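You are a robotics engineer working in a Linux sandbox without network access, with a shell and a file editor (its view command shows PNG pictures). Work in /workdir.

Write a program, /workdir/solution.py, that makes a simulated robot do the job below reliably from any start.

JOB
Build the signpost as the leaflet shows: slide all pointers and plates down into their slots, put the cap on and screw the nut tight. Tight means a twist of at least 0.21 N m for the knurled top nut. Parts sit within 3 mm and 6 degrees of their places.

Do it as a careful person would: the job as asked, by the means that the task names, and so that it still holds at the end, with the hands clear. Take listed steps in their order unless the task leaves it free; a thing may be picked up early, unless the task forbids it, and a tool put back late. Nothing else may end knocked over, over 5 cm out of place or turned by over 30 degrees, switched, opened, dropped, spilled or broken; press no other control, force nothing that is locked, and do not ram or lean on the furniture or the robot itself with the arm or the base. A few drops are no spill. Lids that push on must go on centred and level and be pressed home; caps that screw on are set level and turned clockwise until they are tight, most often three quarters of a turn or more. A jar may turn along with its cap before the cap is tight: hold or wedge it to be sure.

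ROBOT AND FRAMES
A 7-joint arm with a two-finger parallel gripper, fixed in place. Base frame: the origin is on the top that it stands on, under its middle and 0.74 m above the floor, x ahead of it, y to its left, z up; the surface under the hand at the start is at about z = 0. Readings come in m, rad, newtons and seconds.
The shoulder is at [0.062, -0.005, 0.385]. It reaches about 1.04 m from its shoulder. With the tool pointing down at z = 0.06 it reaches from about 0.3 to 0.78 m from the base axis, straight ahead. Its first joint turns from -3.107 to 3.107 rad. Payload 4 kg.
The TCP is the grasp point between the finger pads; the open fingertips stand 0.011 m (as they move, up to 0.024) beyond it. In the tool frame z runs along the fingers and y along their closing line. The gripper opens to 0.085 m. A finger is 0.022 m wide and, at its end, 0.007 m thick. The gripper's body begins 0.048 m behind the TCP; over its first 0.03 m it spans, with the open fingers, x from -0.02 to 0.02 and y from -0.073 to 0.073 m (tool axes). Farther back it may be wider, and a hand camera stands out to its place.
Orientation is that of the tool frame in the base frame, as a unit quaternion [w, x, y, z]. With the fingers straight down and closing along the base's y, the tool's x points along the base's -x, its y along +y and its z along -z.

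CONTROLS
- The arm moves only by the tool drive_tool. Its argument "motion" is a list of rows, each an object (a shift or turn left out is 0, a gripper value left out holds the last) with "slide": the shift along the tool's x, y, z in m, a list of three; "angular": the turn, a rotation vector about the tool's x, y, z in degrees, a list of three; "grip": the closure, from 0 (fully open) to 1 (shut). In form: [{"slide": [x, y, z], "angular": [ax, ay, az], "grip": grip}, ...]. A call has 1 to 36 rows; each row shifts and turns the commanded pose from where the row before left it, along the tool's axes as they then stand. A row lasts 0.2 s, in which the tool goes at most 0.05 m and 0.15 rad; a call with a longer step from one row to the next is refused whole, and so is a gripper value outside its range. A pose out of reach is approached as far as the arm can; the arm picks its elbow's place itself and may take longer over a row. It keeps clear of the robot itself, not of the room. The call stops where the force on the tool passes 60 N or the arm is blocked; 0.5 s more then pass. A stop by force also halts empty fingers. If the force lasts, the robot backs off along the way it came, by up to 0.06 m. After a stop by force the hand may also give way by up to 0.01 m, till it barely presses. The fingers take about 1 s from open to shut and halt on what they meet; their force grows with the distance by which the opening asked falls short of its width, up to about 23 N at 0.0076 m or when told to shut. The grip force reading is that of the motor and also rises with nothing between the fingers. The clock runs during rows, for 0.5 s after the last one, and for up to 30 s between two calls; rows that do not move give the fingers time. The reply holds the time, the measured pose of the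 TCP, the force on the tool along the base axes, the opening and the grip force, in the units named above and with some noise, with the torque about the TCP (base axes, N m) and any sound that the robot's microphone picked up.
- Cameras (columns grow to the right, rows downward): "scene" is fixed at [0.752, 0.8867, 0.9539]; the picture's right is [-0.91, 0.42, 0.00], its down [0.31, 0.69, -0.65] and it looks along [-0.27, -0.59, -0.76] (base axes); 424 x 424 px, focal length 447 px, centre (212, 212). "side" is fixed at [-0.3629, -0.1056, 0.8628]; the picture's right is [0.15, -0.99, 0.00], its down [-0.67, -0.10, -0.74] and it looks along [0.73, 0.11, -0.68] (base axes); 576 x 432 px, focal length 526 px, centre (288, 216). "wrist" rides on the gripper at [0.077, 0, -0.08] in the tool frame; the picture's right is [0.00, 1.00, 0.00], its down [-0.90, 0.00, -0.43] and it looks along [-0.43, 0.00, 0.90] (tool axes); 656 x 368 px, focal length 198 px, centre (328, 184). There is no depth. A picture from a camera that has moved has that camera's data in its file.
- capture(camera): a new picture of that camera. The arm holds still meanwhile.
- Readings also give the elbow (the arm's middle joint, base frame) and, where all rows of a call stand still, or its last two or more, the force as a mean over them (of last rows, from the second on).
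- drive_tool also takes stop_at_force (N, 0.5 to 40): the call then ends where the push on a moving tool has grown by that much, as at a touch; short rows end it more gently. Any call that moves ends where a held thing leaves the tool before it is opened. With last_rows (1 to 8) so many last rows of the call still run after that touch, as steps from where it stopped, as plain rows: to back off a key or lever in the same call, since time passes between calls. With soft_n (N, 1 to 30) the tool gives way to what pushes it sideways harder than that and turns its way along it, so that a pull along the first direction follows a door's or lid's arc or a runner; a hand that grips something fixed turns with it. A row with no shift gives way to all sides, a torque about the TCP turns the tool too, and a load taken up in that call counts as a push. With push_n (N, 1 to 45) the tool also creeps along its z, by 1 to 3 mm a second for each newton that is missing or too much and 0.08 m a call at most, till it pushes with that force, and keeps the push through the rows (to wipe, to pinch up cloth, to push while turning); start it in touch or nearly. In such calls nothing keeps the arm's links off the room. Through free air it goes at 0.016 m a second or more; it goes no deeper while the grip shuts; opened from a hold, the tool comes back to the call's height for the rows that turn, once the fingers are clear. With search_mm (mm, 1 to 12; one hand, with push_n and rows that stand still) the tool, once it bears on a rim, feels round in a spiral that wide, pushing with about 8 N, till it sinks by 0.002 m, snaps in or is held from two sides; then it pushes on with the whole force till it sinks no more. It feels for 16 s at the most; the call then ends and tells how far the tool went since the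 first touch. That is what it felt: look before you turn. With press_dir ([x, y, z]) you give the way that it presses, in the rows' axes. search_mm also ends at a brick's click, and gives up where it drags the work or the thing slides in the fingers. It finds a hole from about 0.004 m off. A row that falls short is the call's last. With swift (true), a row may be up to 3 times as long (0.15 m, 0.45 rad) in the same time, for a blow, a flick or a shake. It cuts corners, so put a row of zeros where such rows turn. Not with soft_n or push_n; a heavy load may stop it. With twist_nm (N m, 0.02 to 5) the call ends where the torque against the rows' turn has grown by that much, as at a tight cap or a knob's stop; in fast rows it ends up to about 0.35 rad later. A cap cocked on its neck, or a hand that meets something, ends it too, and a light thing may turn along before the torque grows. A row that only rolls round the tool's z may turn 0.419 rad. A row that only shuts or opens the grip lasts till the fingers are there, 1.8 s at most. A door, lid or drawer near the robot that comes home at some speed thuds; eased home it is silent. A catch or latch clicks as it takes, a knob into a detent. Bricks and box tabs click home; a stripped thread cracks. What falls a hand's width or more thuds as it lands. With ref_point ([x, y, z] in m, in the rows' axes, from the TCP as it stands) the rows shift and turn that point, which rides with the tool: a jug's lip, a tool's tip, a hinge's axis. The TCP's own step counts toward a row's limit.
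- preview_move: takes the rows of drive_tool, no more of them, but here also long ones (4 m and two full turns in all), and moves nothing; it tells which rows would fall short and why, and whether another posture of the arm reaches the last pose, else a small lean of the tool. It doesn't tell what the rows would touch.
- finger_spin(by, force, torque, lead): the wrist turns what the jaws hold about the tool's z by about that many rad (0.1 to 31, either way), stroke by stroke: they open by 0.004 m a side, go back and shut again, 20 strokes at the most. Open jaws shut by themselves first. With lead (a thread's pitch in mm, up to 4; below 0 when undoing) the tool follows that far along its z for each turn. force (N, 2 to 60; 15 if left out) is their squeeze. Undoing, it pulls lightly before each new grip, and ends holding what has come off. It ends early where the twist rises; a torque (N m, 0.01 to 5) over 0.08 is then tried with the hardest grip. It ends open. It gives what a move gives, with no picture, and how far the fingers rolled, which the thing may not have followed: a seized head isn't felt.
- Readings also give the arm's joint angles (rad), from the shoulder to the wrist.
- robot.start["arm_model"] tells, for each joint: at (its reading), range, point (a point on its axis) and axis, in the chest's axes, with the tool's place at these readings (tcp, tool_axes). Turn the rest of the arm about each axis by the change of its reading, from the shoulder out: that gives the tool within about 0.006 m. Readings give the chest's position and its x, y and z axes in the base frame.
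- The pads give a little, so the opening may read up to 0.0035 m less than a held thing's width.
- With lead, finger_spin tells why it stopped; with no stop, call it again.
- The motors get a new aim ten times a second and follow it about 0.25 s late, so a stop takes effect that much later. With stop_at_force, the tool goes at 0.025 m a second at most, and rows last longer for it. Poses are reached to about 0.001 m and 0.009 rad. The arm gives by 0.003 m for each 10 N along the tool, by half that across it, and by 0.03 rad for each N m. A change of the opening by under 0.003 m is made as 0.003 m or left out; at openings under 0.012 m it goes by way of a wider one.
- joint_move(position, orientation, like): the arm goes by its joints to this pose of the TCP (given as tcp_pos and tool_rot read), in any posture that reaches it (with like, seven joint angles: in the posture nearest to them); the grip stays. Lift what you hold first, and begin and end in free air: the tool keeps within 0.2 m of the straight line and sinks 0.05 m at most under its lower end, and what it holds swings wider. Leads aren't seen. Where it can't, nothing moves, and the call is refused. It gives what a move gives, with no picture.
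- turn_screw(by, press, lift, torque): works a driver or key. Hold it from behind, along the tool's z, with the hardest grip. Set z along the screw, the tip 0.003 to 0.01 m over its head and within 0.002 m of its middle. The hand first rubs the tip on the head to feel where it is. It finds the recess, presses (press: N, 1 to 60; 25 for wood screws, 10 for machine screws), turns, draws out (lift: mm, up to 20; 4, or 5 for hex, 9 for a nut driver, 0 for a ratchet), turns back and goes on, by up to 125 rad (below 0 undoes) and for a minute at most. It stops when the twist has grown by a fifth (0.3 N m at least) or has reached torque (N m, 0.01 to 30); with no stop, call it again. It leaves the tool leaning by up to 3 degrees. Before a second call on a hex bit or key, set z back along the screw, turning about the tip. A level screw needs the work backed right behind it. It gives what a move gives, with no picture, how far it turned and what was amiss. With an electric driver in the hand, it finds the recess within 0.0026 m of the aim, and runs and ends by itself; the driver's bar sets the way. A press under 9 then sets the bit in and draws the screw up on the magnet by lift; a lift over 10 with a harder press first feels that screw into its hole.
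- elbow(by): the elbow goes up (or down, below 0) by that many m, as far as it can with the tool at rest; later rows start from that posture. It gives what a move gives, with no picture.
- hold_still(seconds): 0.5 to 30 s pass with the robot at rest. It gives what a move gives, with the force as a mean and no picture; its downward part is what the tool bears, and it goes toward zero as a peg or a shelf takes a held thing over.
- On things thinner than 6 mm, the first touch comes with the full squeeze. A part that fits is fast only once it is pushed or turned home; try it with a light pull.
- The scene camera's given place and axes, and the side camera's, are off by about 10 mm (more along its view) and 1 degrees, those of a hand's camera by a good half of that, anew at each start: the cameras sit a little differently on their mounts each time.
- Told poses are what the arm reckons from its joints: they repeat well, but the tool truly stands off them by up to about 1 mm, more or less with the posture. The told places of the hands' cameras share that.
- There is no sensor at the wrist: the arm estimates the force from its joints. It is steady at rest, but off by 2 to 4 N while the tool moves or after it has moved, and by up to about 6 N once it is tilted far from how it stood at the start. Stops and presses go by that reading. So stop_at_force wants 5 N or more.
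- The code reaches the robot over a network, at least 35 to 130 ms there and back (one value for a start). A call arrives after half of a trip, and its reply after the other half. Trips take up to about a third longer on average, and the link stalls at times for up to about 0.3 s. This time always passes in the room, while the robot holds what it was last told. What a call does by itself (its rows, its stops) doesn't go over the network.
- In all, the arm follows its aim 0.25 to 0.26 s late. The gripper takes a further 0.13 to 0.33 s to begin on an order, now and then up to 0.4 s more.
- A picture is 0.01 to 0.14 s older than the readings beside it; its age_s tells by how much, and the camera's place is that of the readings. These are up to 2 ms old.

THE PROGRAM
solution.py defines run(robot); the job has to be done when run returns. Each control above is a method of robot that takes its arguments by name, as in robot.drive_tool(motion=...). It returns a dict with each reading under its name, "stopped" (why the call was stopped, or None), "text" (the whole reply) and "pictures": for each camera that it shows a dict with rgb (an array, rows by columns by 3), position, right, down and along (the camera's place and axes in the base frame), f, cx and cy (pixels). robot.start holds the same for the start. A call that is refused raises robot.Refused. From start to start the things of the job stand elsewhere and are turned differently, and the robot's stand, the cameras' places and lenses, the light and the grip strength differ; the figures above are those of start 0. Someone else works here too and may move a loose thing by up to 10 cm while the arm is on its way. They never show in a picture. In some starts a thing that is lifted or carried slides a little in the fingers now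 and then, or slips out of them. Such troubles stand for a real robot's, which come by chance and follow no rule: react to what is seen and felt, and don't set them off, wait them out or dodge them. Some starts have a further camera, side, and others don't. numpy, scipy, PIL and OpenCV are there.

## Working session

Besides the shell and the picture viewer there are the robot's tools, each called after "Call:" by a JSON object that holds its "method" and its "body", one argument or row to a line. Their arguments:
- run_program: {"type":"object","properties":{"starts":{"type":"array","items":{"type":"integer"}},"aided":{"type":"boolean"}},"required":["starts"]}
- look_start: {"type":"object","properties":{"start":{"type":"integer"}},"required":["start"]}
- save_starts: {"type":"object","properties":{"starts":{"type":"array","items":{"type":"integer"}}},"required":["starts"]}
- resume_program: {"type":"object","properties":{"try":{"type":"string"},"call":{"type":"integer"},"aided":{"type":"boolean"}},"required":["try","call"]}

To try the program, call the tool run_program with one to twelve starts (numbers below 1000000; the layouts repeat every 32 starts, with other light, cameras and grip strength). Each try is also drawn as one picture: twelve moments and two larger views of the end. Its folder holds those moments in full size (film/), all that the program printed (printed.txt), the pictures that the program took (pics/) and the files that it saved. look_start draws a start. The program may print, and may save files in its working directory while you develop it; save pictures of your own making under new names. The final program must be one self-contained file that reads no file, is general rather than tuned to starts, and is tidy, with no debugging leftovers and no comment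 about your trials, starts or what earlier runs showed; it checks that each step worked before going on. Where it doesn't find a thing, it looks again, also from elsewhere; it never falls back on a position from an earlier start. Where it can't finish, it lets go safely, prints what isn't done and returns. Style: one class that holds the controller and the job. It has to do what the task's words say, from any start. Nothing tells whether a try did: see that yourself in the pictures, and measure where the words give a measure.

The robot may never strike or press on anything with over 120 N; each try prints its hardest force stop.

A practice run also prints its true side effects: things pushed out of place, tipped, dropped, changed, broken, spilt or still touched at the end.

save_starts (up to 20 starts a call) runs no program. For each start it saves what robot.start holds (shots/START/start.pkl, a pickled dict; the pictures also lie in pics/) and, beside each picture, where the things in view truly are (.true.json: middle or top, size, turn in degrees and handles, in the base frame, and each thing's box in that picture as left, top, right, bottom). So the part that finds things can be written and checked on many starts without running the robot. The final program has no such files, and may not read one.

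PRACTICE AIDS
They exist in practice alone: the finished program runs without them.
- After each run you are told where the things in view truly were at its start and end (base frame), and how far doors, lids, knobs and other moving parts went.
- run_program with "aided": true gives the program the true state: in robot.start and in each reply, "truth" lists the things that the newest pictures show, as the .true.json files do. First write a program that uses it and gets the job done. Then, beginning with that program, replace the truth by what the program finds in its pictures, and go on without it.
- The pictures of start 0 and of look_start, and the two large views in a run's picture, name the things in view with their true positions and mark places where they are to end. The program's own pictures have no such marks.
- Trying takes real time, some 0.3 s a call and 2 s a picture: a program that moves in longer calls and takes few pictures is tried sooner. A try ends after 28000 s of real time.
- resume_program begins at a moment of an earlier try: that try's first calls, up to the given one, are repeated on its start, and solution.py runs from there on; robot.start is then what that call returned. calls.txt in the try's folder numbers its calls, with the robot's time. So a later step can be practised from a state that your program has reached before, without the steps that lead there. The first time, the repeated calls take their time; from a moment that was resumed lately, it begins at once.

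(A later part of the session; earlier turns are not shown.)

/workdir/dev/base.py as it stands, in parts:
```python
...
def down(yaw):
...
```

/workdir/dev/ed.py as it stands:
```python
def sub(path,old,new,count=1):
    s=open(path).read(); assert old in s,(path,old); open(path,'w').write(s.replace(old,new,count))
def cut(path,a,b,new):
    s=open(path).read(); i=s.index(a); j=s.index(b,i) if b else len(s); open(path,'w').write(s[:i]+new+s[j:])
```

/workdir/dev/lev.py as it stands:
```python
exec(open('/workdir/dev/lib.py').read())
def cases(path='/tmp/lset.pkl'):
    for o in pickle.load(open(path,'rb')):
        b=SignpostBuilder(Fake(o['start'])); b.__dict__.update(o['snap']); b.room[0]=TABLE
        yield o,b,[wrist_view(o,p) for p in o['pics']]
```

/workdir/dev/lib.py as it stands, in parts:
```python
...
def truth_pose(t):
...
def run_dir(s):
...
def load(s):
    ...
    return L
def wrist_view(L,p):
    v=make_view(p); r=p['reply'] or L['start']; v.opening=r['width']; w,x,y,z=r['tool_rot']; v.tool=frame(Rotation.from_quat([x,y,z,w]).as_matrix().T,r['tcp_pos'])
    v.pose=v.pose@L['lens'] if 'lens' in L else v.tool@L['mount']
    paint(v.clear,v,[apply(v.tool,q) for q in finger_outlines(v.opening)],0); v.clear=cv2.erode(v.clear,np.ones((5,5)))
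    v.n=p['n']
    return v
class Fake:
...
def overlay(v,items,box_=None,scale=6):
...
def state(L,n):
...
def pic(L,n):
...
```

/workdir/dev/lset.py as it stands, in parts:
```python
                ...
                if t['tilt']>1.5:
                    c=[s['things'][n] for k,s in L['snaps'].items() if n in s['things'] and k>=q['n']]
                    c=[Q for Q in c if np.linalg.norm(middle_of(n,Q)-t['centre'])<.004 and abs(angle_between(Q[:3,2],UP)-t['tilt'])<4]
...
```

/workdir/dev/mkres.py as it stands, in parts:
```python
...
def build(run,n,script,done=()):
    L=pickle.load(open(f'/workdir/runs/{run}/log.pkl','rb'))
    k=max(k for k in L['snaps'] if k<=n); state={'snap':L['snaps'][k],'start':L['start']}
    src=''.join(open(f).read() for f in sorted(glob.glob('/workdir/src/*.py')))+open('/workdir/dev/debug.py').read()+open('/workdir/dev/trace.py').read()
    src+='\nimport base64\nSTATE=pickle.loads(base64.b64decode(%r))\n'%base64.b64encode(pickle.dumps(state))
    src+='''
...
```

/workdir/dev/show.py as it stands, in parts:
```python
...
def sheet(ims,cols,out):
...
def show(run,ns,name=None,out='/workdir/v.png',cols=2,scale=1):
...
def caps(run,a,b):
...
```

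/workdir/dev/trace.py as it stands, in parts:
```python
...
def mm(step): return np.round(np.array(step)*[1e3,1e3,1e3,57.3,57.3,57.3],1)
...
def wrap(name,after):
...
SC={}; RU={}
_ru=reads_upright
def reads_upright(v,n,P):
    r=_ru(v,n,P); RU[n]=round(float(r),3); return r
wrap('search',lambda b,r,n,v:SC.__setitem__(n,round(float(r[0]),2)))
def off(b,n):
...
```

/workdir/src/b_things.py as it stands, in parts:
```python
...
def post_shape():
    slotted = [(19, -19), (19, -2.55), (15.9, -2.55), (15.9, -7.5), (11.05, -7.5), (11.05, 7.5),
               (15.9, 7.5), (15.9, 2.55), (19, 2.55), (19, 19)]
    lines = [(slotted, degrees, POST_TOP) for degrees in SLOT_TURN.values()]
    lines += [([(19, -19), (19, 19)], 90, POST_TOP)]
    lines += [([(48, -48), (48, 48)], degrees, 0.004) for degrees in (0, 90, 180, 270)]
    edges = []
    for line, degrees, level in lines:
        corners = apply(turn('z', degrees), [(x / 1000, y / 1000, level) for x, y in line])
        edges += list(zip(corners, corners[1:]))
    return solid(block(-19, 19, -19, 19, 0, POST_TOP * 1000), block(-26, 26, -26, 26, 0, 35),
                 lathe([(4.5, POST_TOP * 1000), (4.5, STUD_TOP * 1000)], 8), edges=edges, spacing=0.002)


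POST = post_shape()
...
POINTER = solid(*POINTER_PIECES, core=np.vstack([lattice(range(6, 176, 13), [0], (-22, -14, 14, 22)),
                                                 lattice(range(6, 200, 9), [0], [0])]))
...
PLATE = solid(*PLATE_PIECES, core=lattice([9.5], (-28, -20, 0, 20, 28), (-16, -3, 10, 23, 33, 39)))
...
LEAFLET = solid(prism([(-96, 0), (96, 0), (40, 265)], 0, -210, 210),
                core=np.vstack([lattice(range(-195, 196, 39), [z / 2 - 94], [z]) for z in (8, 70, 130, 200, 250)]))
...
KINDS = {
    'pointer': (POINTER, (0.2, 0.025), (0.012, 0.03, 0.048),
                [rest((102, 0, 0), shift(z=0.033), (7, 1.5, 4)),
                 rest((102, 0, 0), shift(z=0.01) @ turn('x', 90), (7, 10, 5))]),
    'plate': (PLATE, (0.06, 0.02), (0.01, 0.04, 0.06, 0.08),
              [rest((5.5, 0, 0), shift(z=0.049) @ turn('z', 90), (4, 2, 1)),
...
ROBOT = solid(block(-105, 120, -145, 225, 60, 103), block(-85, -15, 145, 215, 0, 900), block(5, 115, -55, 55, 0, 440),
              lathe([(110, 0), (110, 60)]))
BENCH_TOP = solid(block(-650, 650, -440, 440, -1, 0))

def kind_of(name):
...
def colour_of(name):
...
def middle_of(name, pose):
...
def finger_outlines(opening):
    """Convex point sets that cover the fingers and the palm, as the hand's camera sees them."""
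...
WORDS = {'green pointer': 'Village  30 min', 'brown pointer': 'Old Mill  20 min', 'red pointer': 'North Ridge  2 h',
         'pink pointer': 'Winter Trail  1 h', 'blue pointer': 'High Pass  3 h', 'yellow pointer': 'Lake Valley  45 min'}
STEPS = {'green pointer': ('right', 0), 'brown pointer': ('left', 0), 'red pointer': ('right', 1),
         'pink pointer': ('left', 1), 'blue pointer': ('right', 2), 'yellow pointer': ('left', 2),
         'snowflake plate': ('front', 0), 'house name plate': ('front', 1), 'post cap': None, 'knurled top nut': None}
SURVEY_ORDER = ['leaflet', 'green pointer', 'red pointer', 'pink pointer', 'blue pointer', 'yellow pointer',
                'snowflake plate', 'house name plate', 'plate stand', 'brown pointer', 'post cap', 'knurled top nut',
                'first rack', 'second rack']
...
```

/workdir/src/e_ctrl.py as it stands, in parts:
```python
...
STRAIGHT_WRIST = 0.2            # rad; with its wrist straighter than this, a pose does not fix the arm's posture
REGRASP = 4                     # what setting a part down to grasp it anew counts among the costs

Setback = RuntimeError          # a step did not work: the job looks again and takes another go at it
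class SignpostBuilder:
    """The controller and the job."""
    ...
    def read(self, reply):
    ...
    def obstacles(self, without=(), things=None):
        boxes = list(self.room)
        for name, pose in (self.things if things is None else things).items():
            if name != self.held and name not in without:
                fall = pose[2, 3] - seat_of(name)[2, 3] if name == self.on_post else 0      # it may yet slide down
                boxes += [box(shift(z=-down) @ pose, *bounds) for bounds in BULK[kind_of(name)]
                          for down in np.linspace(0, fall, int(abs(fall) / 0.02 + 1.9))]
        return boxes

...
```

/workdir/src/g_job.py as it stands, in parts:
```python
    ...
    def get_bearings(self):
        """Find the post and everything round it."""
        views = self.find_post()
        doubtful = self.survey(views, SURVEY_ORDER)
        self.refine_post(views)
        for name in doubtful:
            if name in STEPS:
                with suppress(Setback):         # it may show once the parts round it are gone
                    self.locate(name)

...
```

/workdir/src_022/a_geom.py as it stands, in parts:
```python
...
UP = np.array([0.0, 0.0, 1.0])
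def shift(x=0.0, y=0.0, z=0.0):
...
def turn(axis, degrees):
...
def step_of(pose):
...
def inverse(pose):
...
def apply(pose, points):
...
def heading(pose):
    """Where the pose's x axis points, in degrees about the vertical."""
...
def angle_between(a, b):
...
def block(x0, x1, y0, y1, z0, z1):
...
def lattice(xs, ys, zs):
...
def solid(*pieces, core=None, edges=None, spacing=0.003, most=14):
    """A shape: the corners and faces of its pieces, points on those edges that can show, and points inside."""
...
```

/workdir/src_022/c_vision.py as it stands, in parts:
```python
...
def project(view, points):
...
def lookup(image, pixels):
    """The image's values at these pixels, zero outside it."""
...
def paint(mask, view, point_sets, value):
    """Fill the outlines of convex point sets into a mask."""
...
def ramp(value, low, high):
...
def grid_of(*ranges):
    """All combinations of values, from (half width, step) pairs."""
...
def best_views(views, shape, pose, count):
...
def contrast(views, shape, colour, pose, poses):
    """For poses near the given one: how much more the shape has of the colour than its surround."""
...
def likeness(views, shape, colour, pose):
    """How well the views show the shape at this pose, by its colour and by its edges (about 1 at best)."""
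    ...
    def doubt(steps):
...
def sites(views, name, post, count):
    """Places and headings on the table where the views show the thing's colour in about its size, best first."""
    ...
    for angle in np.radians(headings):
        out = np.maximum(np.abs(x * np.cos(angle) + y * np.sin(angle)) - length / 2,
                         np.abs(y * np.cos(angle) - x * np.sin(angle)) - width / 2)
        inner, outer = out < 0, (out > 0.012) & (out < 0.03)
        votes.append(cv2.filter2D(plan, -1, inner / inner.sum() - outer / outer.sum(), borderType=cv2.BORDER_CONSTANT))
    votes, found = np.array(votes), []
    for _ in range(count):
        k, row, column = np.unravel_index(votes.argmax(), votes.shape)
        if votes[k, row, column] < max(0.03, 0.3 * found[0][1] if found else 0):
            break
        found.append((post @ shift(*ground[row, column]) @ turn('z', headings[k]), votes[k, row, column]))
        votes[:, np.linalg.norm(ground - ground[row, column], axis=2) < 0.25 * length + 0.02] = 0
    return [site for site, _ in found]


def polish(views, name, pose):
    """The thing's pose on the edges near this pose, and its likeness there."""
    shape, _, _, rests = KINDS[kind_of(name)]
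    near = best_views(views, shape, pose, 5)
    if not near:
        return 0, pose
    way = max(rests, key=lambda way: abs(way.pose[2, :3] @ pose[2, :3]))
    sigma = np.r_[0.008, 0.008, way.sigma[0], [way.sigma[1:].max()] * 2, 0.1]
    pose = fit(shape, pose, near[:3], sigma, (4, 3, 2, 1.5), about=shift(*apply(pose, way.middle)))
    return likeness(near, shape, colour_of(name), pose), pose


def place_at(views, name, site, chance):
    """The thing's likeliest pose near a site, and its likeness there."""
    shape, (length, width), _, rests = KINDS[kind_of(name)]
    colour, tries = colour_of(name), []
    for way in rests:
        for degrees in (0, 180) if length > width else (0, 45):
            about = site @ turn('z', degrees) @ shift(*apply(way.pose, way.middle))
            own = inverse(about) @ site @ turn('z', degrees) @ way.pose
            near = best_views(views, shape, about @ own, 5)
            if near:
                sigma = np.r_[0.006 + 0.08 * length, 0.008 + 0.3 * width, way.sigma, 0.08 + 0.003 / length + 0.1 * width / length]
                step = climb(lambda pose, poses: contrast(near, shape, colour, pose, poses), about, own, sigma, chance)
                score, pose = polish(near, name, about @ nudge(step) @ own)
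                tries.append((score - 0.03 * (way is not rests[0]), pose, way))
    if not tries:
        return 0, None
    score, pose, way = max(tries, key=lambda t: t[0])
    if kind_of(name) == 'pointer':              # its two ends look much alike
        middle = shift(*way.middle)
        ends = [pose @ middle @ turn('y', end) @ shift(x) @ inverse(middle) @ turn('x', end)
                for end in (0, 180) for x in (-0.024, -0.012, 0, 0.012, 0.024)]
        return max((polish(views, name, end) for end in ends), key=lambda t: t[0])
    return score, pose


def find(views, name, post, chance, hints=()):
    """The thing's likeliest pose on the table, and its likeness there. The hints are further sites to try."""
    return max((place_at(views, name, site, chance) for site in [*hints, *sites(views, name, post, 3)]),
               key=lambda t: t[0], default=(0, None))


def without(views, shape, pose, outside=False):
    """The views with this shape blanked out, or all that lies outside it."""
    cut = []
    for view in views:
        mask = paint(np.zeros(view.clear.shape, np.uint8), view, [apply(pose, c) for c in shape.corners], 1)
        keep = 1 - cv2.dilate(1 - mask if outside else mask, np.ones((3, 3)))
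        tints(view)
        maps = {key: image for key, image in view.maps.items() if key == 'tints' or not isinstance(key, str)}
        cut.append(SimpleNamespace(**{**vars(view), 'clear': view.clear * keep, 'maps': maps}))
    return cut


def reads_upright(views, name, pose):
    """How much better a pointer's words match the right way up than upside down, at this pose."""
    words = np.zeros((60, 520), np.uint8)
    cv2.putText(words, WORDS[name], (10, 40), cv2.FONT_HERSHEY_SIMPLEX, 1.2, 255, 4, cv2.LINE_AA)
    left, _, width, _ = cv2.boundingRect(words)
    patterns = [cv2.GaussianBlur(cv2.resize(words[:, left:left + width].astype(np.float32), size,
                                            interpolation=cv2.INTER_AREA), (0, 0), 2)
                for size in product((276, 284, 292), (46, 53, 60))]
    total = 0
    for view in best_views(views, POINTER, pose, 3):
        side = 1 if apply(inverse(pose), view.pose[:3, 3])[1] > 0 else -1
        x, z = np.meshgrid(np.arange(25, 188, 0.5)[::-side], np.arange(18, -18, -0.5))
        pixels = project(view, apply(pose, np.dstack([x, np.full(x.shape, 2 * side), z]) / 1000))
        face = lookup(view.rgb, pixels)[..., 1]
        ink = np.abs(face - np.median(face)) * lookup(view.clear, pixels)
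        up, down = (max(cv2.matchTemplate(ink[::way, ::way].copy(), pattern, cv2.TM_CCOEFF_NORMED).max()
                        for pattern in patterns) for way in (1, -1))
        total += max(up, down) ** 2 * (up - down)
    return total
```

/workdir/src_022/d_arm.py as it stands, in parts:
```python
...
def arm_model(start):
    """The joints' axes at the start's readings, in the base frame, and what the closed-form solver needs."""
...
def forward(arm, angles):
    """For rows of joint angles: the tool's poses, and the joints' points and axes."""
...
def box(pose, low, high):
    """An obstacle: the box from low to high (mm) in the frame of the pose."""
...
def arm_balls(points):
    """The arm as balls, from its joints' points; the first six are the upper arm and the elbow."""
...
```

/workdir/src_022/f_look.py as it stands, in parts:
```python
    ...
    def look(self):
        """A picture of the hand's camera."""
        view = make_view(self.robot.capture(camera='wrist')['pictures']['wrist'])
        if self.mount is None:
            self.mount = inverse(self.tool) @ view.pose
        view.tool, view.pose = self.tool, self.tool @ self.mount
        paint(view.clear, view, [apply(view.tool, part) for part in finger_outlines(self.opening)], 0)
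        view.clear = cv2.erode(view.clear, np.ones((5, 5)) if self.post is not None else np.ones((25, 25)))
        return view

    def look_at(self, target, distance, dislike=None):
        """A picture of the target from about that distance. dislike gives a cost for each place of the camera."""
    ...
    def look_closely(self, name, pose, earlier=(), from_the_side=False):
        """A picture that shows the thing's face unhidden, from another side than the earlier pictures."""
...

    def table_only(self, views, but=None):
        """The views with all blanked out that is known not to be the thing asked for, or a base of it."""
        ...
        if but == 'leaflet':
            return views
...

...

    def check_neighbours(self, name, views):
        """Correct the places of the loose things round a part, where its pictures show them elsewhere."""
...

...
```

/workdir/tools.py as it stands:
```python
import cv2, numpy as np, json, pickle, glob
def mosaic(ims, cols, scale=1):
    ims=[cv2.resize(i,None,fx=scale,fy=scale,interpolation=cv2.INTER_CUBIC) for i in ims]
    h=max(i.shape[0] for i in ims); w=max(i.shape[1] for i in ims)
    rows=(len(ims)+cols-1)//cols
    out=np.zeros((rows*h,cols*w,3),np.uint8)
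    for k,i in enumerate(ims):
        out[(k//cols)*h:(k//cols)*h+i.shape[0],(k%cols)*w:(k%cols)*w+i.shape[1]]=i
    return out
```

```bash
cd /workdir && sed -i "s/if n in s\['things'\] and/if n in s.get('things',{}) and/" dev/lset.py && python dev/lset.py '021_* 022_*' /tmp/lset.pkl
cat > dev/lev1.py <<'E'
exec(open('dev/lev.py').read())
import collections
R=collections.defaultdict(list)
for o,b,vs in cases():
    n=o['name']; sh=KINDS[kind_of(n)][0]; ws=b.table_only(vs,n); s,P=polish(ws,n,o['true'])
    c=contrast(ws,sh,colour_of(n),P,P[None])[0]
    R[n].append('%s:%d %.2f/%.2f'%(o['run'][2]+'_'+o['run'][9:],o['n'],c,2*s-c) if s<.65 else '%.2f/%.2f'%(c,2*s-c))
for n in R: print(n,len(R[n]),' | '.join(R[n]))
E
python dev/lev1.py
```

```text
143 Counter({'blue pointer': 30, 'green pointer': 24, 'brown pointer': 19, 'knurled top nut': 14, 'pink pointer': 13, 'house name plate': 11, 'red pointer': 10, 'yellow pointer': 8, 'snowflake plate': 8, 'post cap': 6})
blue pointer 30 0.80/0.83 | 0.67/0.81 | 0.76/0.75 | 0.79/0.80 | 0.86/0.81 | 0.83/0.84 | 0.89/0.81 | 0.88/0.86 | 0.88/0.80 | 0.56/0.90 | 0.89/0.89 | 0.56/0.89 | 0.90/0.90 | 0.54/0.90 | 0.89/0.90 | 0.55/0.89 | 0.90/0.89 | 0.55/0.90 | 0.90/0.89 | 0.75/0.76 | 0.83/0.80 | 0.83/0.82 | 0.87/0.83 | 0.69/0.86 | 0.53/0.81 | 0.73/0.69 | 0.76/0.74 | 0.82/0.79 | 0.70/0.76 | 0.68/0.78
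green pointer 24 0.79/0.77 | 0.82/0.81 | 0.77/0.74 | 0.83/0.85 | 0.80/0.77 | 0.79/0.82 | 0.83/0.80 | 0.78/0.75 | 0.78/0.77 | 0.77/0.76 | 0.75/0.76 | 0.82/0.73 | 0.78/0.74 | 0.78/0.71 | 0.81/0.82 | 0.78/0.67 | 0.81/0.83 | 0.76/0.73 | 0.78/0.74 | 0.81/0.84 | 0.81/0.85 | 0.79/0.78 | 0.66/0.78 | 0.78/0.76
pink pointer 13 0.82/0.64 | 0.89/0.74 | 0.77/0.73 | 0.87/0.76 | 0.80/0.68 | 0.73/0.68 | 2_17:178 0.42/0.65 | 0.78/0.58 | 0.88/0.65 | 0.86/0.60 | 0.90/0.69 | 0.86/0.77 | 0.79/0.76
brown pointer 19 0.56/0.74 | 1_2:86 0.60/0.65 | 1_4:97 0.56/0.73 | 0.57/0.79 | 0.59/0.76 | 1_7:63 0.58/0.71 | 1_8:113 0.49/0.72 | 0.71/0.84 | 0.72/0.71 | 0.66/0.80 | 0.67/0.80 | 0.62/0.76 | 2_26:116 0.48/0.77 | 2_26:140 0.50/0.78 | 2_6:100 0.31/0.74 | 2_6:120 0.35/0.74 | 2_6:177 0.30/0.71 | 2_6:187 0.23/0.74 | 0.62/0.80
red pointer 10 0.85/0.85 | 0.84/0.85 | 0.75/0.76 | 0.81/0.73 | 0.83/0.81 | 0.77/0.77 | 0.64/0.66 | 0.79/0.80 | 0.82/0.72 | 0.74/0.76
yellow pointer 8 0.96/0.76 | 0.95/0.69 | 0.97/0.76 | 0.97/0.76 | 0.96/0.76 | 0.91/0.74 | 0.95/0.72 | 0.79/0.72
snowflake plate 8 0.79/0.64 | 1_4:165 0.00/0.00 | 0.86/0.63 | 0.90/0.70 | 0.86/0.67 | 0.90/0.67 | 0.85/0.60 | 0.92/0.81
house name plate 11 1_0:326 0.56/0.60 | 1_7:309 0.49/0.47 | 0.68/0.64 | 1_8:319 0.64/0.60 | 2_17:31 0.53/0.66 | 2_17:406 0.58/0.60 | 2_26:146 0.13/0.77 | 2_26:159 0.11/0.78 | 2_26:172 0.13/0.76 | 2_26:480 0.57/0.58 | 2_5:34 0.52/0.60
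post cap 6 0.87/0.80 | 0.89/0.82 | 0.91/0.81 | 2_17:440 0.50/0.41 | 0.94/0.81 | 0.92/0.83
knurled top nut 14 0.83/0.78 | 0.85/0.79 | 0.94/0.67 | 0.84/0.78 | 0.86/0.84 | 0.81/0.81 | 0.78/0.82 | 0.81/0.68 | 0.80/0.75 | 0.73/0.84 | 0.87/0.82 | 0.87/0.81 | 0.89/0.80 | 0.86/0.84
```

```bash
cd /workdir && python - <<'E'
exec(open('dev/show.py').read())
L=load('/workdir/runs/022_start6'); ns=caps('022_start6',2,23); print(ns); ims=[]; b=state(L,24)
for n in ns[-4:]:
    v=pic(L,n)
    im=overlay(v,[(LEAFLET,b.things['leaflet']),(LEAFLET,truth_pose(L['truth']['leaflet'])@shift(z=-.1325),(0,0,255)),(PLATE,b.things['house name plate'])],None,1); cv2.putText(im,str(n),(5,20),0,.7,(0,0,255),2); ims.append(im)
sheet(ims,2,'v.png')
E
cat dev/ev1.py
```

```text
[2, 9, 11, 13, 16, 18, 20, 23]
exec(open('/workdir/dev/lib.py').read())
ROBOT=solid(block(-105,120,-145,225,60,103),block(-85,-15,145,215,0,900),block(5,115,-55,55,0,440),lathe([(110,0),(110,60)]))
LIM=10
NAMES=['leaflet','green pointer','red pointer','pink pointer','blue pointer','yellow pointer','snowflake plate','house name plate','plate stand','brown pointer','post cap','knurled top nut','first rack','second rack']
def middle(n,P): return apply(P,{'pointer':[.1025,0,0],'plate':[.0055,0,0],'cap':[0,0,.008],'nut':[0,0,.0125],'rack':[0,0,.014],'stand':[0,0,.013],'leaflet':[0,0,.1325]}[kind_of(n)])
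def judge(n,P,L):
    if P is None: return 'NONE',True
    if 'rack' in n: ts=[t for p in L['views'] for t in p['truth'] or [] if t['name']=='pointer stand']
    else: ts=[L['truth'][n]]
    t=min(ts,key=lambda t:np.linalg.norm(middle(n,P)-t['centre']))
    d=(middle(n,P)-t['centre'])*1000; per={'cap':90,'nut':1e-9,'rack':180,'stand':180}.get(kind_of(n),360)
    dy=(heading(P)-t['yaw']+per/2)%per-per/2; tilt=angle_between(P[:3,2],UP)
    dt=min(abs(tilt-t['tilt']),abs(180-tilt-t['tilt']))
    return f"d={d.round(0)} yaw={dy:.0f} tilt={tilt:.0f}/{t['tilt']}", np.linalg.norm(d)>LIM or abs(dy)>5 or dt>6
if __name__=='__main__':
  for s in eval(sys.argv[1]):
    L=load(s)
    if L['post'] is None: continue
    t0=time.time()
    V=[wrist_view(L,p) for p in L['views'][2:12] if p['cam']=='wrist']
    V=without(without(V,ROBOT,np.eye(4)),POST,L['post']); rng=np.random.default_rng(0); out=[]; found={}; sc=[]
    for n in NAMES:
        hints=[found['snowflake plate']@shift(.0055,d*{'house name plate':.09,'plate stand':.045}[n],0)@turn('z',90) for d in(1,-1)] if n in('house name plate','plate stand') else []
        for h in hints: h[2,3]=0
        score,P=find(V,n,L['post'],rng,hints); found[n]=P
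        txt,bad=judge(n,P,L); sc.append('%.2f'%score)
        if bad and 'rack' not in n and 0:
            t=L['truth'][n]; Q=truth_pose(t)@(shift(z=-.1325) if n=='leaflet' else shift(z=-.013) if n=='plate stand' else turn('x',90) if t['tilt']>45 else np.eye(4)); sh=KINDS[kind_of(n)][0]
            near=best_views(V,sh,Q,5); Q2=fit(sh,Q,near[:3],np.array([.003,.003,.003,.05,.05,.05]),(4,3,2,1.5))
            txt+=' | truth %.2f fit %.2f %s'%(likeness(near,sh,colour_of(n),Q),likeness(near,sh,colour_of(n),Q2),mm(step_of(inverse(Q)@Q2)).round(0))
        if bad: out.append(f'{n} {score:.2f} {txt}')
        if P is not None: V=without(V,KINDS[kind_of(n)][0],P)
        if n=='leaflet': V=without(V,BENCH_TOP,L['post'],True)
    print(s,'%.0fs'%(time.time()-t0),' '.join(sc),*['\n     '+o for o in out],flush=True)
```

View /workdir/v.png

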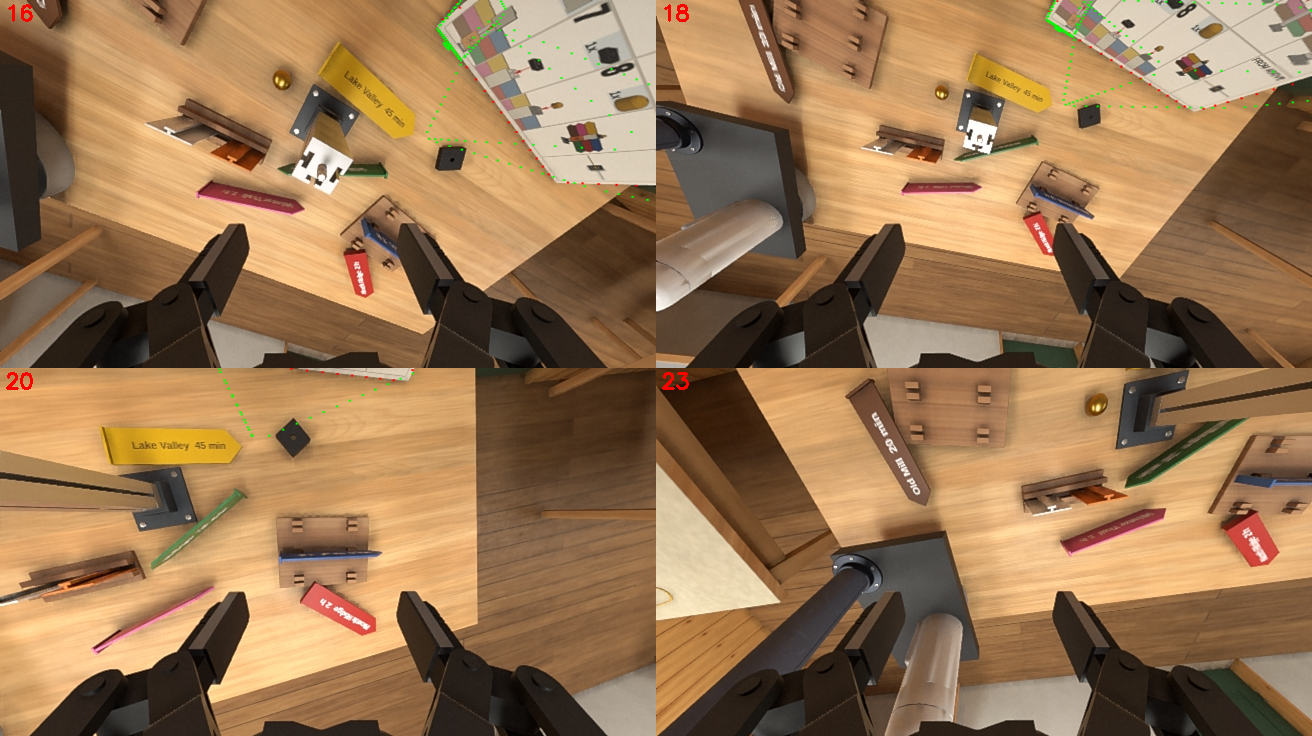

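```bash
cd /workdir && python - <<'E'
exec(open('dev/lib.py').read())
import os
rows=[]
for s in range(32):
    try: L=pickle.load(open(run_dir(s)+'/log.pkl','rb'))
    except Exception as e: continue
    T=L['truth']; P=L['post']
    if P is None: print(s,'nopost',list(T)); continue
    r=lambda A,n:(np.round(apply(inverse(A),T[n]['centre'])[:2]*1000).astype(int).tolist(),round((T[n]['yaw']-heading(A)+180)%360-180))
    S=truth_pose(T['plate stand'])
    print(s,'leaflet',*r(P,'leaflet'),'stand',*r(P,'plate stand'),'snow',*r(S,'snowflake plate'),'house',*r(S,'house name plate'))
E
```

```text
0 leaflet [312, 307] 0 stand [-125, -116] 0 snow [45, 0] -90 house [-45, -1] -90
1 leaflet [242, 265] -3 stand [-166, -5] 21 snow [45, 0] -90 house [-45, 0] -90
2 leaflet [360, 313] 2 stand [-128, -139] 11 snow [45, 1] -90 house [-45, 0] -90
3 leaflet [341, 306] 3 stand [-15, -143] 5 snow [45, 0] -90 house [-45, 0] -90
4 leaflet [297, 247] -2 stand [-118, -189] 1 snow [45, -1] -90 house [-45, 1] -90
5 leaflet [367, 300] 5 stand [-96, -197] 19 snow [45, 1] -90 house [-45, 1] -90
6 leaflet [297, 278] -8 stand [-145, -108] 3 snow [45, 0] -90 house [-45, 1] -90
7 leaflet [327, 279] -3 stand [-86, -111] 12 snow [45, 0] -90 house [-45, 0] -90
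8 leaflet [276, 283] 4 stand [-125, -138] -23 snow [45, 0] -90 house [-45, 0] -90
9 leaflet [332, 268] 4 stand [-88, -100] -8 snow [44, 0] -90 house [-46, 1] -90
10 leaflet [385, 287] 1 stand [-160, -165] 9 snow [45, 1] -90 house [-45, 0] -90
11 leaflet [233, 255] -13 stand [-156, -81] -23 snow [45, -1] -90 house [-45, -1] -90
12 leaflet [323, 261] 14 stand [-114, -183] 4 snow [45, 1] -90 house [-44, 0] -90
13 nopost ['yellow pointer', 'pink pointer', 'brown pointer', 'blue pointer', 'red pointer', 'green pointer', 'snowflake plate', 'house name plate', 'post cap', 'knurled top nut', 'pointer stand']
14 leaflet [413, 251] -1 stand [-161, -83] 30 snow [44, 1] -90 house [-45, 0] -90
15 leaflet [387, 260] -13 stand [-149, -70] 20 snow [45, 1] -90 house [-45, -1] -90
16 leaflet [356, 301] 0 stand [-132, -165] 10 snow [45, 1] -90 house [-45, 0] -90
17 leaflet [288, 312] -1 stand [-117, -137] 14 snow [44, 0] -90 house [-46, 0] -90
18 leaflet [334, 313] 6 stand [-164, -62] -9 snow [45, 0] -90 house [-45, 0] -90
19 leaflet [253, 294] 0 stand [-138, -110] -7 snow [46, 0] -90 house [-45, -1] -90
20 leaflet [263, 223] 7 stand [-180, -118] -7 snow [45, 0] -90 house [-45, 1] -90
21 leaflet [289, 281] 7 stand [-111, -182] 3 snow [45, 0] -90 house [-45, -1] -90
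22 leaflet [411, 265] 1 stand [-128, -127] 4 snow [45, 0] -90 house [-44, 0] -90
23 leaflet [344, 321] 3 stand [-134, -122] 1 snow [45, 0] -90 house [-45, 0] -90
24 leaflet [303, 300] 6 stand [-155, -110] 4 snow [44, 0] -90 house [-45, 0] -90
25 leaflet [347, 283] -12 stand [-96, -168] -37 snow [44, 0] -90 house [-45, 0] -90
26 leaflet [411, 251] 4 stand [-135, -127] 10 snow [46, -1] -90 house [-45, 0] -90
27 leaflet [328, 276] -1 stand [-155, -145] 1 snow [45, -1] -90 house [-45, 0] -90
28 leaflet [350, 261] 11 stand [-173, -138] 2 snow [45, 0] -90 house [-45, -1] -90
29 leaflet [312, 226] 0 stand [-148, -163] 31 snow [45, 0] -90 house [-44, 0] -90
30 leaflet [413, 266] -1 stand [-135, -163] 8 snow [45, 1] -90 house [-45, 0] -90
31 leaflet [355, 278] 0 stand [-57, -113] 6 snow [45, -1] -90 house [-45, 0] -90
```

```bash
cd /workdir && python - <<'E'
exec(open('dev/ed.py').read())
f='src/c_vision.py'
cut(f,"def reads_upright(",None,'''def legibility(views, name, pose):
    """For each view that shows a pointer at this pose: how well its words match the right way up and upside down."""
    words = np.zeros((60, 520), np.uint8)
    cv2.putText(words, WORDS[name], (10, 40), cv2.FONT_HERSHEY_SIMPLEX, 1.2, 255, 4, cv2.LINE_AA)
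    left, _, width, _ = cv2.boundingRect(words)
    patterns = [cv2.GaussianBlur(cv2.resize(words[:, left:left + width].astype(np.float32), size,
                                            interpolation=cv2.INTER_AREA), (0, 0), 2)
                for size in product((276, 284, 292), (46, 53, 60))]
    matches = [(0, 0)]
    for view in best_views(views, POINTER, pose, 3):
        side = 1 if apply(inverse(pose), view.pose[:3, 3])[1] > 0 else -1
        x, z = np.meshgrid(np.arange(25, 188, 0.5)[::-side], np.arange(18, -18, -0.5))
        pixels = project(view, apply(pose, np.dstack([x, np.full(x.shape, 2 * side), z]) / 1000))
        face = lookup(view.rgb, pixels)[..., 1]
        ink = (face - np.median(face)) * lookup(view.clear, pixels) * (-1 if name == 'yellow pointer' else 1)
        matches.append([max(cv2.matchTemplate(ink[::way, ::way].copy(), pattern, cv2.TM_CCOEFF_NORMED).max()
                            for pattern in patterns) for way in (1, -1)])
    return np.array(matches)
''')
sub('src/b_things.py',"block(-26, 26, -26, 26, 0, 35),","block(-26, 26, -26, 26, 0, 35),")
sub('src/b_things.py',"BENCH_TOP = ","POST_FOOT = solid(block(-50, 50, -50, 50, 0, 8))\nBENCH_TOP = ")
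E
cat > dev/lev2.py <<'E'
exec(open('dev/lev.py').read())
import collections
R=collections.defaultdict(list); F=[]
for k,(o,b,vs) in enumerate(cases()):
    n=o['name']
    if k%2!=int(sys.argv[1]): continue
    if kind_of(n)=='pointer':
        ws=b.table_only(vs,n); s,P=polish(ws,n,o['true']); R[n].append('%.2f/%.2f'%tuple(legibility(ws,n,P).max(0)))
    if k%6<2 and n!='brown pointer' and 'brown pointer' in b.things:
        ws=without(without(b.table_only(vs,'brown pointer'),POINTER,b.things['brown pointer']),POST_FOOT,b.post)
        s,P=find(ws,'brown pointer',b.post,b.chance)
        if s>.3: F.append('%.2f:%.2f'%(s,legibility(ws,'brown pointer',P).max()))
for n in R: print(n,*R[n])
print('false',*F)
E
export OMP_NUM_THREADS=1 OPENBLAS_NUM_THREADS=1; time (python dev/lev2.py 0 & python dev/lev2.py 1; wait)
```

```text
blue pointer 0.71/0.47 0.72/0.46 0.74/0.57 0.64/0.43 0.63/0.42 0.66/0.45 0.63/0.41 0.61/0.44 0.64/0.41 0.60/0.44 0.63/0.40 0.69/0.51 0.66/0.50 0.77/0.53
pink pointer 0.72/0.41 0.71/0.42 0.75/0.42 0.76/0.43 0.75/0.43 0.75/0.40
red pointer 0.77/0.55 0.74/0.53 0.76/0.50 0.78/0.57 0.78/0.58 0.80/0.55
brown pointer 0.81/0.61 0.76/0.53 0.77/0.55 0.82/0.63 0.82/0.62 0.83/0.61 0.80/0.61 0.82/0.59 0.79/0.60 0.82/0.65
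green pointer 0.71/0.53 0.75/0.61 0.75/0.65 0.77/0.63 0.78/0.62 0.77/0.64 0.77/0.60 0.75/0.60 0.76/0.59 0.72/0.53 0.77/0.63 0.74/0.60
yellow pointer 0.79/0.56 0.75/0.50 0.75/0.54 0.72/0.48
false 0.70:0.25 0.55:0.19 0.69:0.29 0.37:0.15 0.46:0.38 0.45:0.47 0.83:0.19 0.70:0.23 0.88:0.18 0.55:0.00 0.43:0.47 0.41:0.10 0.80:0.56 0.64:0.11 0.42:0.27 0.46:0.37
green pointer 0.73/0.56 0.71/0.54 0.77/0.63 0.75/0.58 0.71/0.54 0.69/0.54 0.75/0.63 0.78/0.61 0.70/0.52 0.67/0.51 0.76/0.61 0.78/0.61
brown pointer 0.79/0.59 0.77/0.54 0.79/0.62 0.82/0.61 0.81/0.66 0.82/0.63 0.79/0.60 0.81/0.59 0.80/0.55
pink pointer 0.73/0.41 0.78/0.43 0.70/0.41 0.77/0.39 0.75/0.43 0.79/0.41 0.76/0.26
yellow pointer 0.74/0.50 0.74/0.53 0.76/0.53 0.73/0.52
red pointer 0.75/0.52 0.78/0.55 0.79/0.57 0.78/0.54
blue pointer 0.69/0.46 0.67/0.44 0.63/0.42 0.43/0.65 0.44/0.66 0.43/0.65 0.44/0.65 0.43/0.65 0.74/0.50 0.74/0.51 0.74/0.54 0.74/0.53 0.74/0.57 0.73/0.54 0.72/0.49 0.72/0.53
false 0.41:0.38 0.58:0.16 0.56:0.15 0.73:0.17 0.80:0.21 0.33:0.27 0.44:0.48 0.92:0.12 0.58:0.11 0.79:0.15 0.78:0.60 0.63:0.18 0.44:0.16
real	0m21.386s
user	0m40.574s
sys	0m0.376s
```

```bash
cd /workdir && python - <<'E'
exec(open('dev/ed.py').read())
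f='src/c_vision.py'
sub(f,"    return likeness(near, shape, colour_of(name), pose), pose\n",'''    score = likeness(near, shape, colour_of(name), pose)
    if name == 'brown pointer' and score > 0.15:  # the wooden stands look much like it, but for its words
        score = 0.15 + (score - 0.1) * ramp(legibility(near, name, pose).max(), 0.3, 0.65)
    return score, pose
''')
cut(f,"def find(views","def without(",'''def best_of(finds):
    return max(finds, key=lambda found: found[0], default=(0, None))


''')
sub(f,"return max((polish(views, name, end) for end in ends), key=lambda t: t[0])","return best_of(polish(views, name, end) for end in ends)")
sub(f,"    score, pose, way = max(tries, key=lambda t: t[0])","    score, pose, way = best_of(tries)")
sub(f,"if votes[k, row, column] < max(0.03, 0.3 * found[0][1] if found else 0):","if votes[k, row, column] < max(0.03, 0.25 * found[0][1] if found else 0):")
f='src/f_look.py'
sub(f,"        paint(view.clear, view, [apply(view.tool, part) for part in finger_outlines(self.opening)], 0)\n",
'''        links = arm_balls(forward(self.arm, self.angles)[1])[0, :10]
        paint(view.clear, view, [apply(view.tool, part) for part in finger_outlines(self.opening)]
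              + [ball[:3] + ball[3] * grid_of(*[(0.8, 0.8)] * 3) for ball in links], 0)
''')
cut(f,"    def table_only(","    def check_neighbours(",'''    def table_only(self, views, but):
        """The views with all blanked out that is known not to be the thing asked for, or a base of it."""
        for shape, pose in ((ROBOT, np.eye(4)), (POST, self.post), (POST_FOOT, self.post)):
            views = without(views, shape, pose)
        if but == 'leaflet':
            return views
        views = without(views, BENCH_TOP, self.post, outside=True)
        bases = {'plate': ['rack', 'stand'], 'rack': []}.get(kind_of(but), ['rack'])
        for name, pose in self.things.items():
            if name not in (but, self.held) and kind_of(name) not in bases:
                views = without(views, KINDS[kind_of(name)][0], pose)
        return views

    def expected(self, name):
        """Poses where the thing is likely to be: where it was, or else as it stands by the snowflake plate."""
        beside = self.things.get('snowflake plate')
        if name in self.things:
            return [self.things[name]]
        if beside is None or name not in ('plate stand', 'house name plate'):
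            return []
        own = shift(y=-0.09) if name == 'house name plate' else shift(0.0055, -0.045, -beside[2, 3]) @ turn('z', 90)
        return [beside @ own]

    def search(self, name, views):
        """The thing's likeness in these views and its pose. The place where it is expected has the first say."""
        views, finds = self.table_only(views, name), []
        for pose in self.expected(name):
            site = shift(*middle_of(name, pose)[:2]) @ turn('z', heading(pose) + 90 * (kind_of(name) == 'plate'))
            finds += [polish(views, name, pose), place_at(views, name, site, self.chance)]
        score, pose = best_of(finds)
        bar = score + 0.15 * (score > DOUBTFUL)
        for site in sites(views, name, self.post, 6 if name == 'brown pointer' else 3):
            if bar < 0.65:
                found = place_at(views, name, site, self.chance)
                if found[0] > bar:
                    bar, (score, pose) = found[0], found
        if pose is not None and kind_of(name) == 'pointer':
            up, down = legibility(views, name, pose).T
            likely = pose[2, 2] + sum(pose[:3, 2] @ last[:3, 2] for last in self.expected(name))
            pose = pose @ turn('x', 180 * (np.maximum(up, down) ** 2 @ (up - down) + 0.01 * likely < 0))
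        return score, pose

    def survey(self, views, names):
        """Look over the table's four quarters and note where these things are. Gives those that are in doubt."""
        views, doubtful = list(views), []
        marks = apply(self.post, lattice((-300, 300), (-170, 130), [0])) + self.chance.uniform(-0.04, 0.04, 3) * [1, 1, 0]
        for mark in sorted(marks, key=lambda m: np.arctan2(m[1], m[0]) * np.sign(-self.tool[1, 3])):
            with suppress(Setback):
                views.append(self.look_at(mark, 0.42))
        for name in names:
            self.things.pop(name, None)
            score, pose = self.search(name, views)
            if score > DOUBTFUL:
                self.things[name] = pose
            if score < 0.5:
                doubtful.append(name)
        return doubtful

    def locate(self, name):
        """Measure a thing's pose from close by, and look for it if it is not where it was. Gives the pictures."""
        earlier = []
        for _ in range(6):
            if name not in self.things:
                self.survey(earlier, [name])
                continue
            before = self.things[name]
            views = [self.look_closely(name, before, earlier[-1:])]
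            views.append(self.look_closely(name, before, views))
            earlier += views
            score, pose = self.search(name, views)
            if score > 0.37 and np.linalg.norm(middle_of(name, pose) - middle_of(name, before)) < 0.05:
                self.things[name] = pose
                self.check_neighbours(name, views)
                return views
            if score <= 0.37:                   # it may have been moved between the two pictures
                score, pose = self.search(name, views[1:])
            if score > 0.37:
                self.things[name] = pose
            else:
                self.survey(earlier, [name])
        raise Setback(f'the {name} was not found')

''')
f='src/e_ctrl.py'
sub(f,"REGRASP = 4 ","DOUBTFUL = 0.25                 # a likeness that is worth a closer look\nREGRASP = 4 ")
sub(f,'''        boxes = list(self.room)
''','''        boxes = list(self.room)
        if self.post is not None and 'leaflet' not in self.things:
            boxes.append(box(self.post, (-650, 100, 0), (650, 440, 275)))
''')
sub('src/g_job.py',"            if name in STEPS:\n                with suppress","            if kind_of(name) not in ('rack', 'stand'):\n                with suppress")
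sub('dev/lib.py',"    paint(v.clear,v,[apply(v.tool,q) for q in finger_outlines(v.opening)],0);","    links=arm_balls(forward(arm_model(L['start']),np.array(r['joint angles']))[1])[0,:10]\n    paint(v.clear,v,[apply(v.tool,q) for q in finger_outlines(v.opening)]+[ball[:3] + ball[3] * grid_of(*[(0.8, 0.8)] * 3) for ball in links],0);")
cut('dev/trace.py',"_ru=reads_upright","wrap('search'",'''_ru=legibility
def legibility(v,n,P):
    r=_ru(v,n,P); RU[n]='%.2f/%.2f'%tuple(r.max(0)); return r
''')
E
cat > dev/ev3.py <<'E'
exec(open('/workdir/dev/lib.py').read())
def middle(n,P): return apply(P,{'pointer':[.1025,0,0],'plate':[.0055,0,0],'cap':[0,0,.008],'nut':[0,0,.0125],'rack':[0,0,.014],'stand':[0,0,.013],'leaflet':[0,0,.1325]}[kind_of(n)])
def judge(n,P,T,racks):
    if P is None: return 'NONE',True
    t=min(racks if 'rack' in n else [T[n]],key=lambda t:np.linalg.norm(middle(n,P)-t['centre']))
    d=(middle(n,P)-t['centre'])*1000; per={'cap':90,'nut':1e-9,'rack':180,'stand':180}.get(kind_of(n),360)
    dy=(heading(P)-t['yaw']+per/2)%per-per/2; tilt=angle_between(P[:3,2],UP)
    dt=min(abs(tilt-t['tilt']),abs(180-tilt-t['tilt']))
    return f"d={d.round(0)} yaw={dy:.0f} tilt={tilt:.0f}/{t['tilt']}", np.linalg.norm(d)>12 or abs(dy)>6 or dt>8
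for d in sorted(sum((glob.glob('/workdir/runs/'+p) for p in sys.argv[1].split()),[]))[int(sys.argv[2])::2]:
    L=load(d)
    if L['post'] is None: continue
    t0=time.time(); b=SignpostBuilder(Fake(L['start'])); b.post=L['post']; b.mount=L['mount']
    if 'snaps' in L:
        a=min(k for k,s in L['snaps'].items() if s.get('post') is not None); e=min(k for k,s in L['snaps'].items() if s.get('things'))
        ps=[p for p in L['views'] if p['cam']=='wrist' and p['n']<a][-5:]+[p for p in L['views'] if a<=p['n']<e]
    else: ps=[p for p in L['views'][2:12] if p['cam']=='wrist']
    V=[wrist_view(L,p) for p in ps]; T={t['name']:t for p in [L['views'][0]]+ps for t in p['truth'] or []}; racks=[t for p in L['views'] for t in p['truth'] or [] if t['name']=='pointer stand']
    out=[]; sc=[]
    for n in SURVEY_ORDER:
        s,P=b.search(n,V); sc.append('%.0f'%(100*s))
        if s>DOUBTFUL: b.things[n]=P
        txt,bad=judge(n,P,{**L['truth'],**T},racks)
        if bad: out.append(f'{n} {s:.2f} {txt}')
    print(d[14:],'%.0fs'%(time.time()-t0),*sc,*['\n     '+o for o in out],flush=True)
E
export OMP_NUM_THREADS=1 OPENBLAS_NUM_THREADS=1; time (python dev/ev3.py '022_*' 0 & python dev/ev3.py '022_*' 1; wait)
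```

```text
022_start17 11s 73 75 80 65 79 71 67 42 69 70 85 73 55 48 
     snowflake plate 0.67 d=[-3. -6. -5.] yaw=-178 tilt=0/0
022_start1 17s 77 77 85 69 74 78 58 79 60 55 78 83 67 52
022_start2 20s 66 73 60 64 73 80 58 63 71 58 83 70 58 56 
     leaflet 0.66 d=[-4. 44. -0.] yaw=-0 tilt=0/0
022_start19 19s 83 61 72 69 78 84 69 62 46 16 85 72 45 43 
     brown pointer 0.16 d=[-1.  0.  4.] yaw=0 tilt=3/83
022_start23 18s 68 71 76 68 65 84 61 64 74 48 80 80 55 53
022_start20 16s 73 74 77 83 75 87 67 67 74 55 82 85 55 53
022_start3 11s 81 77 77 71 65 83 62 65 80 76 86 85 52 45 
     blue pointer 0.65 d=[ 4. -6.  1.] yaw=-180 tilt=4/0 
     snowflake plate 0.62 d=[-5. -7. -5.] yaw=180 tilt=1/0
022_start26 18s 83 70 70 82 66 66 68 46 74 58 88 78 58 49
022_start5 18s 87 79 77 73 75 62 76 26 71 46 85 75 59 52
022_start4 17s 78 73 80 71 72 71 75 56 70 36 85 84 58 56
022_start9 24s 80 61 70 62 77 63 57 46 68 63 78 69 56 44 
     snowflake plate 0.57 d=[-8. -1. -4.] yaw=-180 tilt=1/0
022_start6 18s 89 67 73 65 66 84 72 46 75 63 82 80 53 53 
     snowflake plate 0.72 d=[ 0. -9. -5.] yaw=-180 tilt=1/0
real	1m48.839s
user	3m31.822s
sys	0m1.184s
```

```bash
cd /workdir && python - <<'E'
exec(open('dev/ed.py').read())
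f='src/c_vision.py'
sub(f,"    return score, pose\n\n\ndef best_of",'''    if kind_of(name) == 'plate':                # and so do its two sides
        turned = [pose @ shift(x) @ turn('z', 180) @ shift(-x) for x in (0.0055, 0.0095)]
        return best_of([(score, pose)] + [polish(views, name, other) for other in turned])
    return score, pose


def best_of''')
f='src/f_look.py'
cut(f,"        own = shift(y=-0.09)","    def search",'''        if name == 'house name plate':
            return [beside @ shift(y=side * 0.09) for side in (1, -1)]
        return [shift(*apply(beside, [0.0055, side * 0.045, 0])[:2]) @ turn('z', heading(beside) + 90) for side in (1, -1)]

''')
E
python - <<'E'
exec(open('dev/show.py').read())
L=load('/workdir/runs/022_start19'); b=state(L,30); n='brown pointer'; t=L['truth'][n]; print(t)
ps=[p for p in L['views'] if p['cam']=='wrist' and 3<=p['n']<18]; V=[wrist_view(L,p) for p in ps]
b.things['plate stand']=truth_pose(L['truth']['plate stand'])@shift(z=-.013)
W=b.table_only(V,n)
for r in (83,-83):
    P=truth_pose(t)@turn('x',r); s,Q=polish(W,n,P); print(r,s,legibility(W,n,Q).round(2).tolist(),likeness(best_views(W,POINTER,Q,5),POINTER,'brown',Q),mm(step_of(inverse(P)@Q)))
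print([(S[:2,3].round(3),round(heading(S))) for S in sites(W,n,b.post,6)])
ims=[]
for v in best_views(W,POINTER,Q,3):
    c=project(v,np.array(t['centre'])).astype(int); x0=int(np.clip(c[0]-90,0,476)); y0=int(np.clip(c[1]-70,0,228))
    v=SimpleNamespace(**vars(v)); v.rgb=v.rgb*(.5+.5*v.clear[...,None])
    ims.append(overlay(v,[(POINTER,Q)],(x0,y0,x0+180,y0+140),2))
sheet(ims,3,'v.png')
E
```

```text
{'name': 'brown pointer', 'centre': [0.483, 0.218, 0.01], 'size': [0.205, 0.014, 0.055], 'yaw': -143.0, 'tilt': 83, 'foot_top_z': [-0.001, 0.021]}
83 0.6374406272204051 [[0.0, 0.0], [0.58, 0.81], [0.58, 0.81], [0.6, 0.79]] 0.587440627220405 [ 0.04 -6.12 -2.48 11.59 -0.65  2.03]
-83 0.6455542169709464 [[0.0, 0.0], [0.81, 0.57], [0.82, 0.58], [0.81, 0.6]] 0.5955542169709463 [ 0.97 -0.01  1.09  1.55  0.46  0.27]
[(array([0.484, 0.222]), 45), (array([0.434, 0.173]), 45), (array([0.388, 0.12 ]), 55), (array([0.533, 0.271]), 45), (array([0.81 , 0.433]), -145), (array([0.367, 0.197]), 175)]
```

View /workdir/v.png

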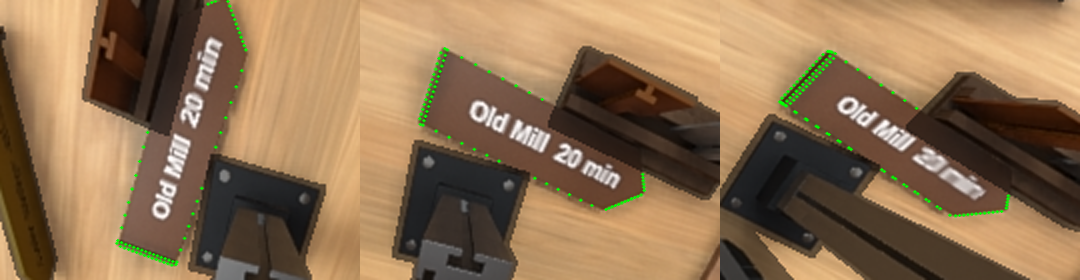

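```bash
cd /workdir && python - <<'E'
exec(open('dev/show.py').read())
L=load('/workdir/runs/022_start19'); b=state(L,30); n='brown pointer'; t=L['truth'][n]
ps=[p for p in L['views'] if p['cam']=='wrist' and 3<=p['n']<18]; V=[wrist_view(L,p) for p in ps]
b.things['plate stand']=truth_pose(L['truth']['plate stand'])@shift(z=-.013)
W=b.table_only(V,n); T=truth_pose(t)@turn('x',-83)
_p=polish
def polish(v,n,P):
    s,Q=_p(v,n,P); f=lambda P:((middle_of(n,P)-t['centre'])*1000).round().tolist()+[round(heading(P)),round(angle_between(P[:3,2],UP))]
    print(f(P),f(Q),round(s,2),round(likeness(best_views(v,POINTER,Q,5),POINTER,'brown',Q),2),legibility(v,n,Q).max().round(2)); return s,Q
place_at(W,n,sites(W,n,b.post,6)[0],b.chance)
E
```

```text
[-8.0, -4.0, 6.0, 37, 4] [-8.0, -4.0, 7.0, 37, 3] 0.18 0.5 0.32
[-16.0, -10.0, 6.0, -143, 4] [-16.0, -11.0, 7.0, -142, 3] 0.15 0.48 0.19
[-7.0, 7.0, 1.0, 47, 87] [-4.0, 7.0, 0.0, 45, 88] 0.15 0.4 0.3
[-5.0, 10.0, 2.0, -133, 87] [-6.0, 10.0, 0.0, -134, 87] 0.15 0.5 0.19
[-27.0, -19.0, 5.0, 37, 3] [-25.0, -17.0, 5.0, 37, 3] 0.15 0.45 0.19
[-18.0, -11.0, 6.0, 37, 3] [-16.0, -11.0, 7.0, 37, 3] 0.15 0.47 0.23
[-8.0, -4.0, 7.0, 37, 3] [-8.0, -4.0, 7.0, 37, 2] 0.16 0.5 0.31
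[2.0, 3.0, 7.0, 37, 3] [2.0, 3.0, 7.0, 38, 2] 0.15 0.49 0.27
[11.0, 10.0, 8.0, 37, 3] [12.0, 10.0, 8.0, 37, 3] 0.15 0.45 0.12
[11.0, 10.0, 8.0, -143, 3] [12.0, 11.0, 6.0, -144, 3] 0.15 0.41 0.18
[2.0, 3.0, 7.0, -143, 3] [-0.0, 1.0, 4.0, -143, 2] 0.19 0.48 0.34
[-8.0, -4.0, 7.0, -143, 3] [-2.0, -0.0, 6.0, -143, 4] 0.15 0.48 0.27
[-18.0, -11.0, 6.0, -143, 3] [-17.0, -12.0, 8.0, -143, 1] 0.15 0.47 0.19
[-27.0, -19.0, 5.0, -143, 3] [-30.0, -23.0, 4.0, -142, 2] 0.15 0.47 0.17
```

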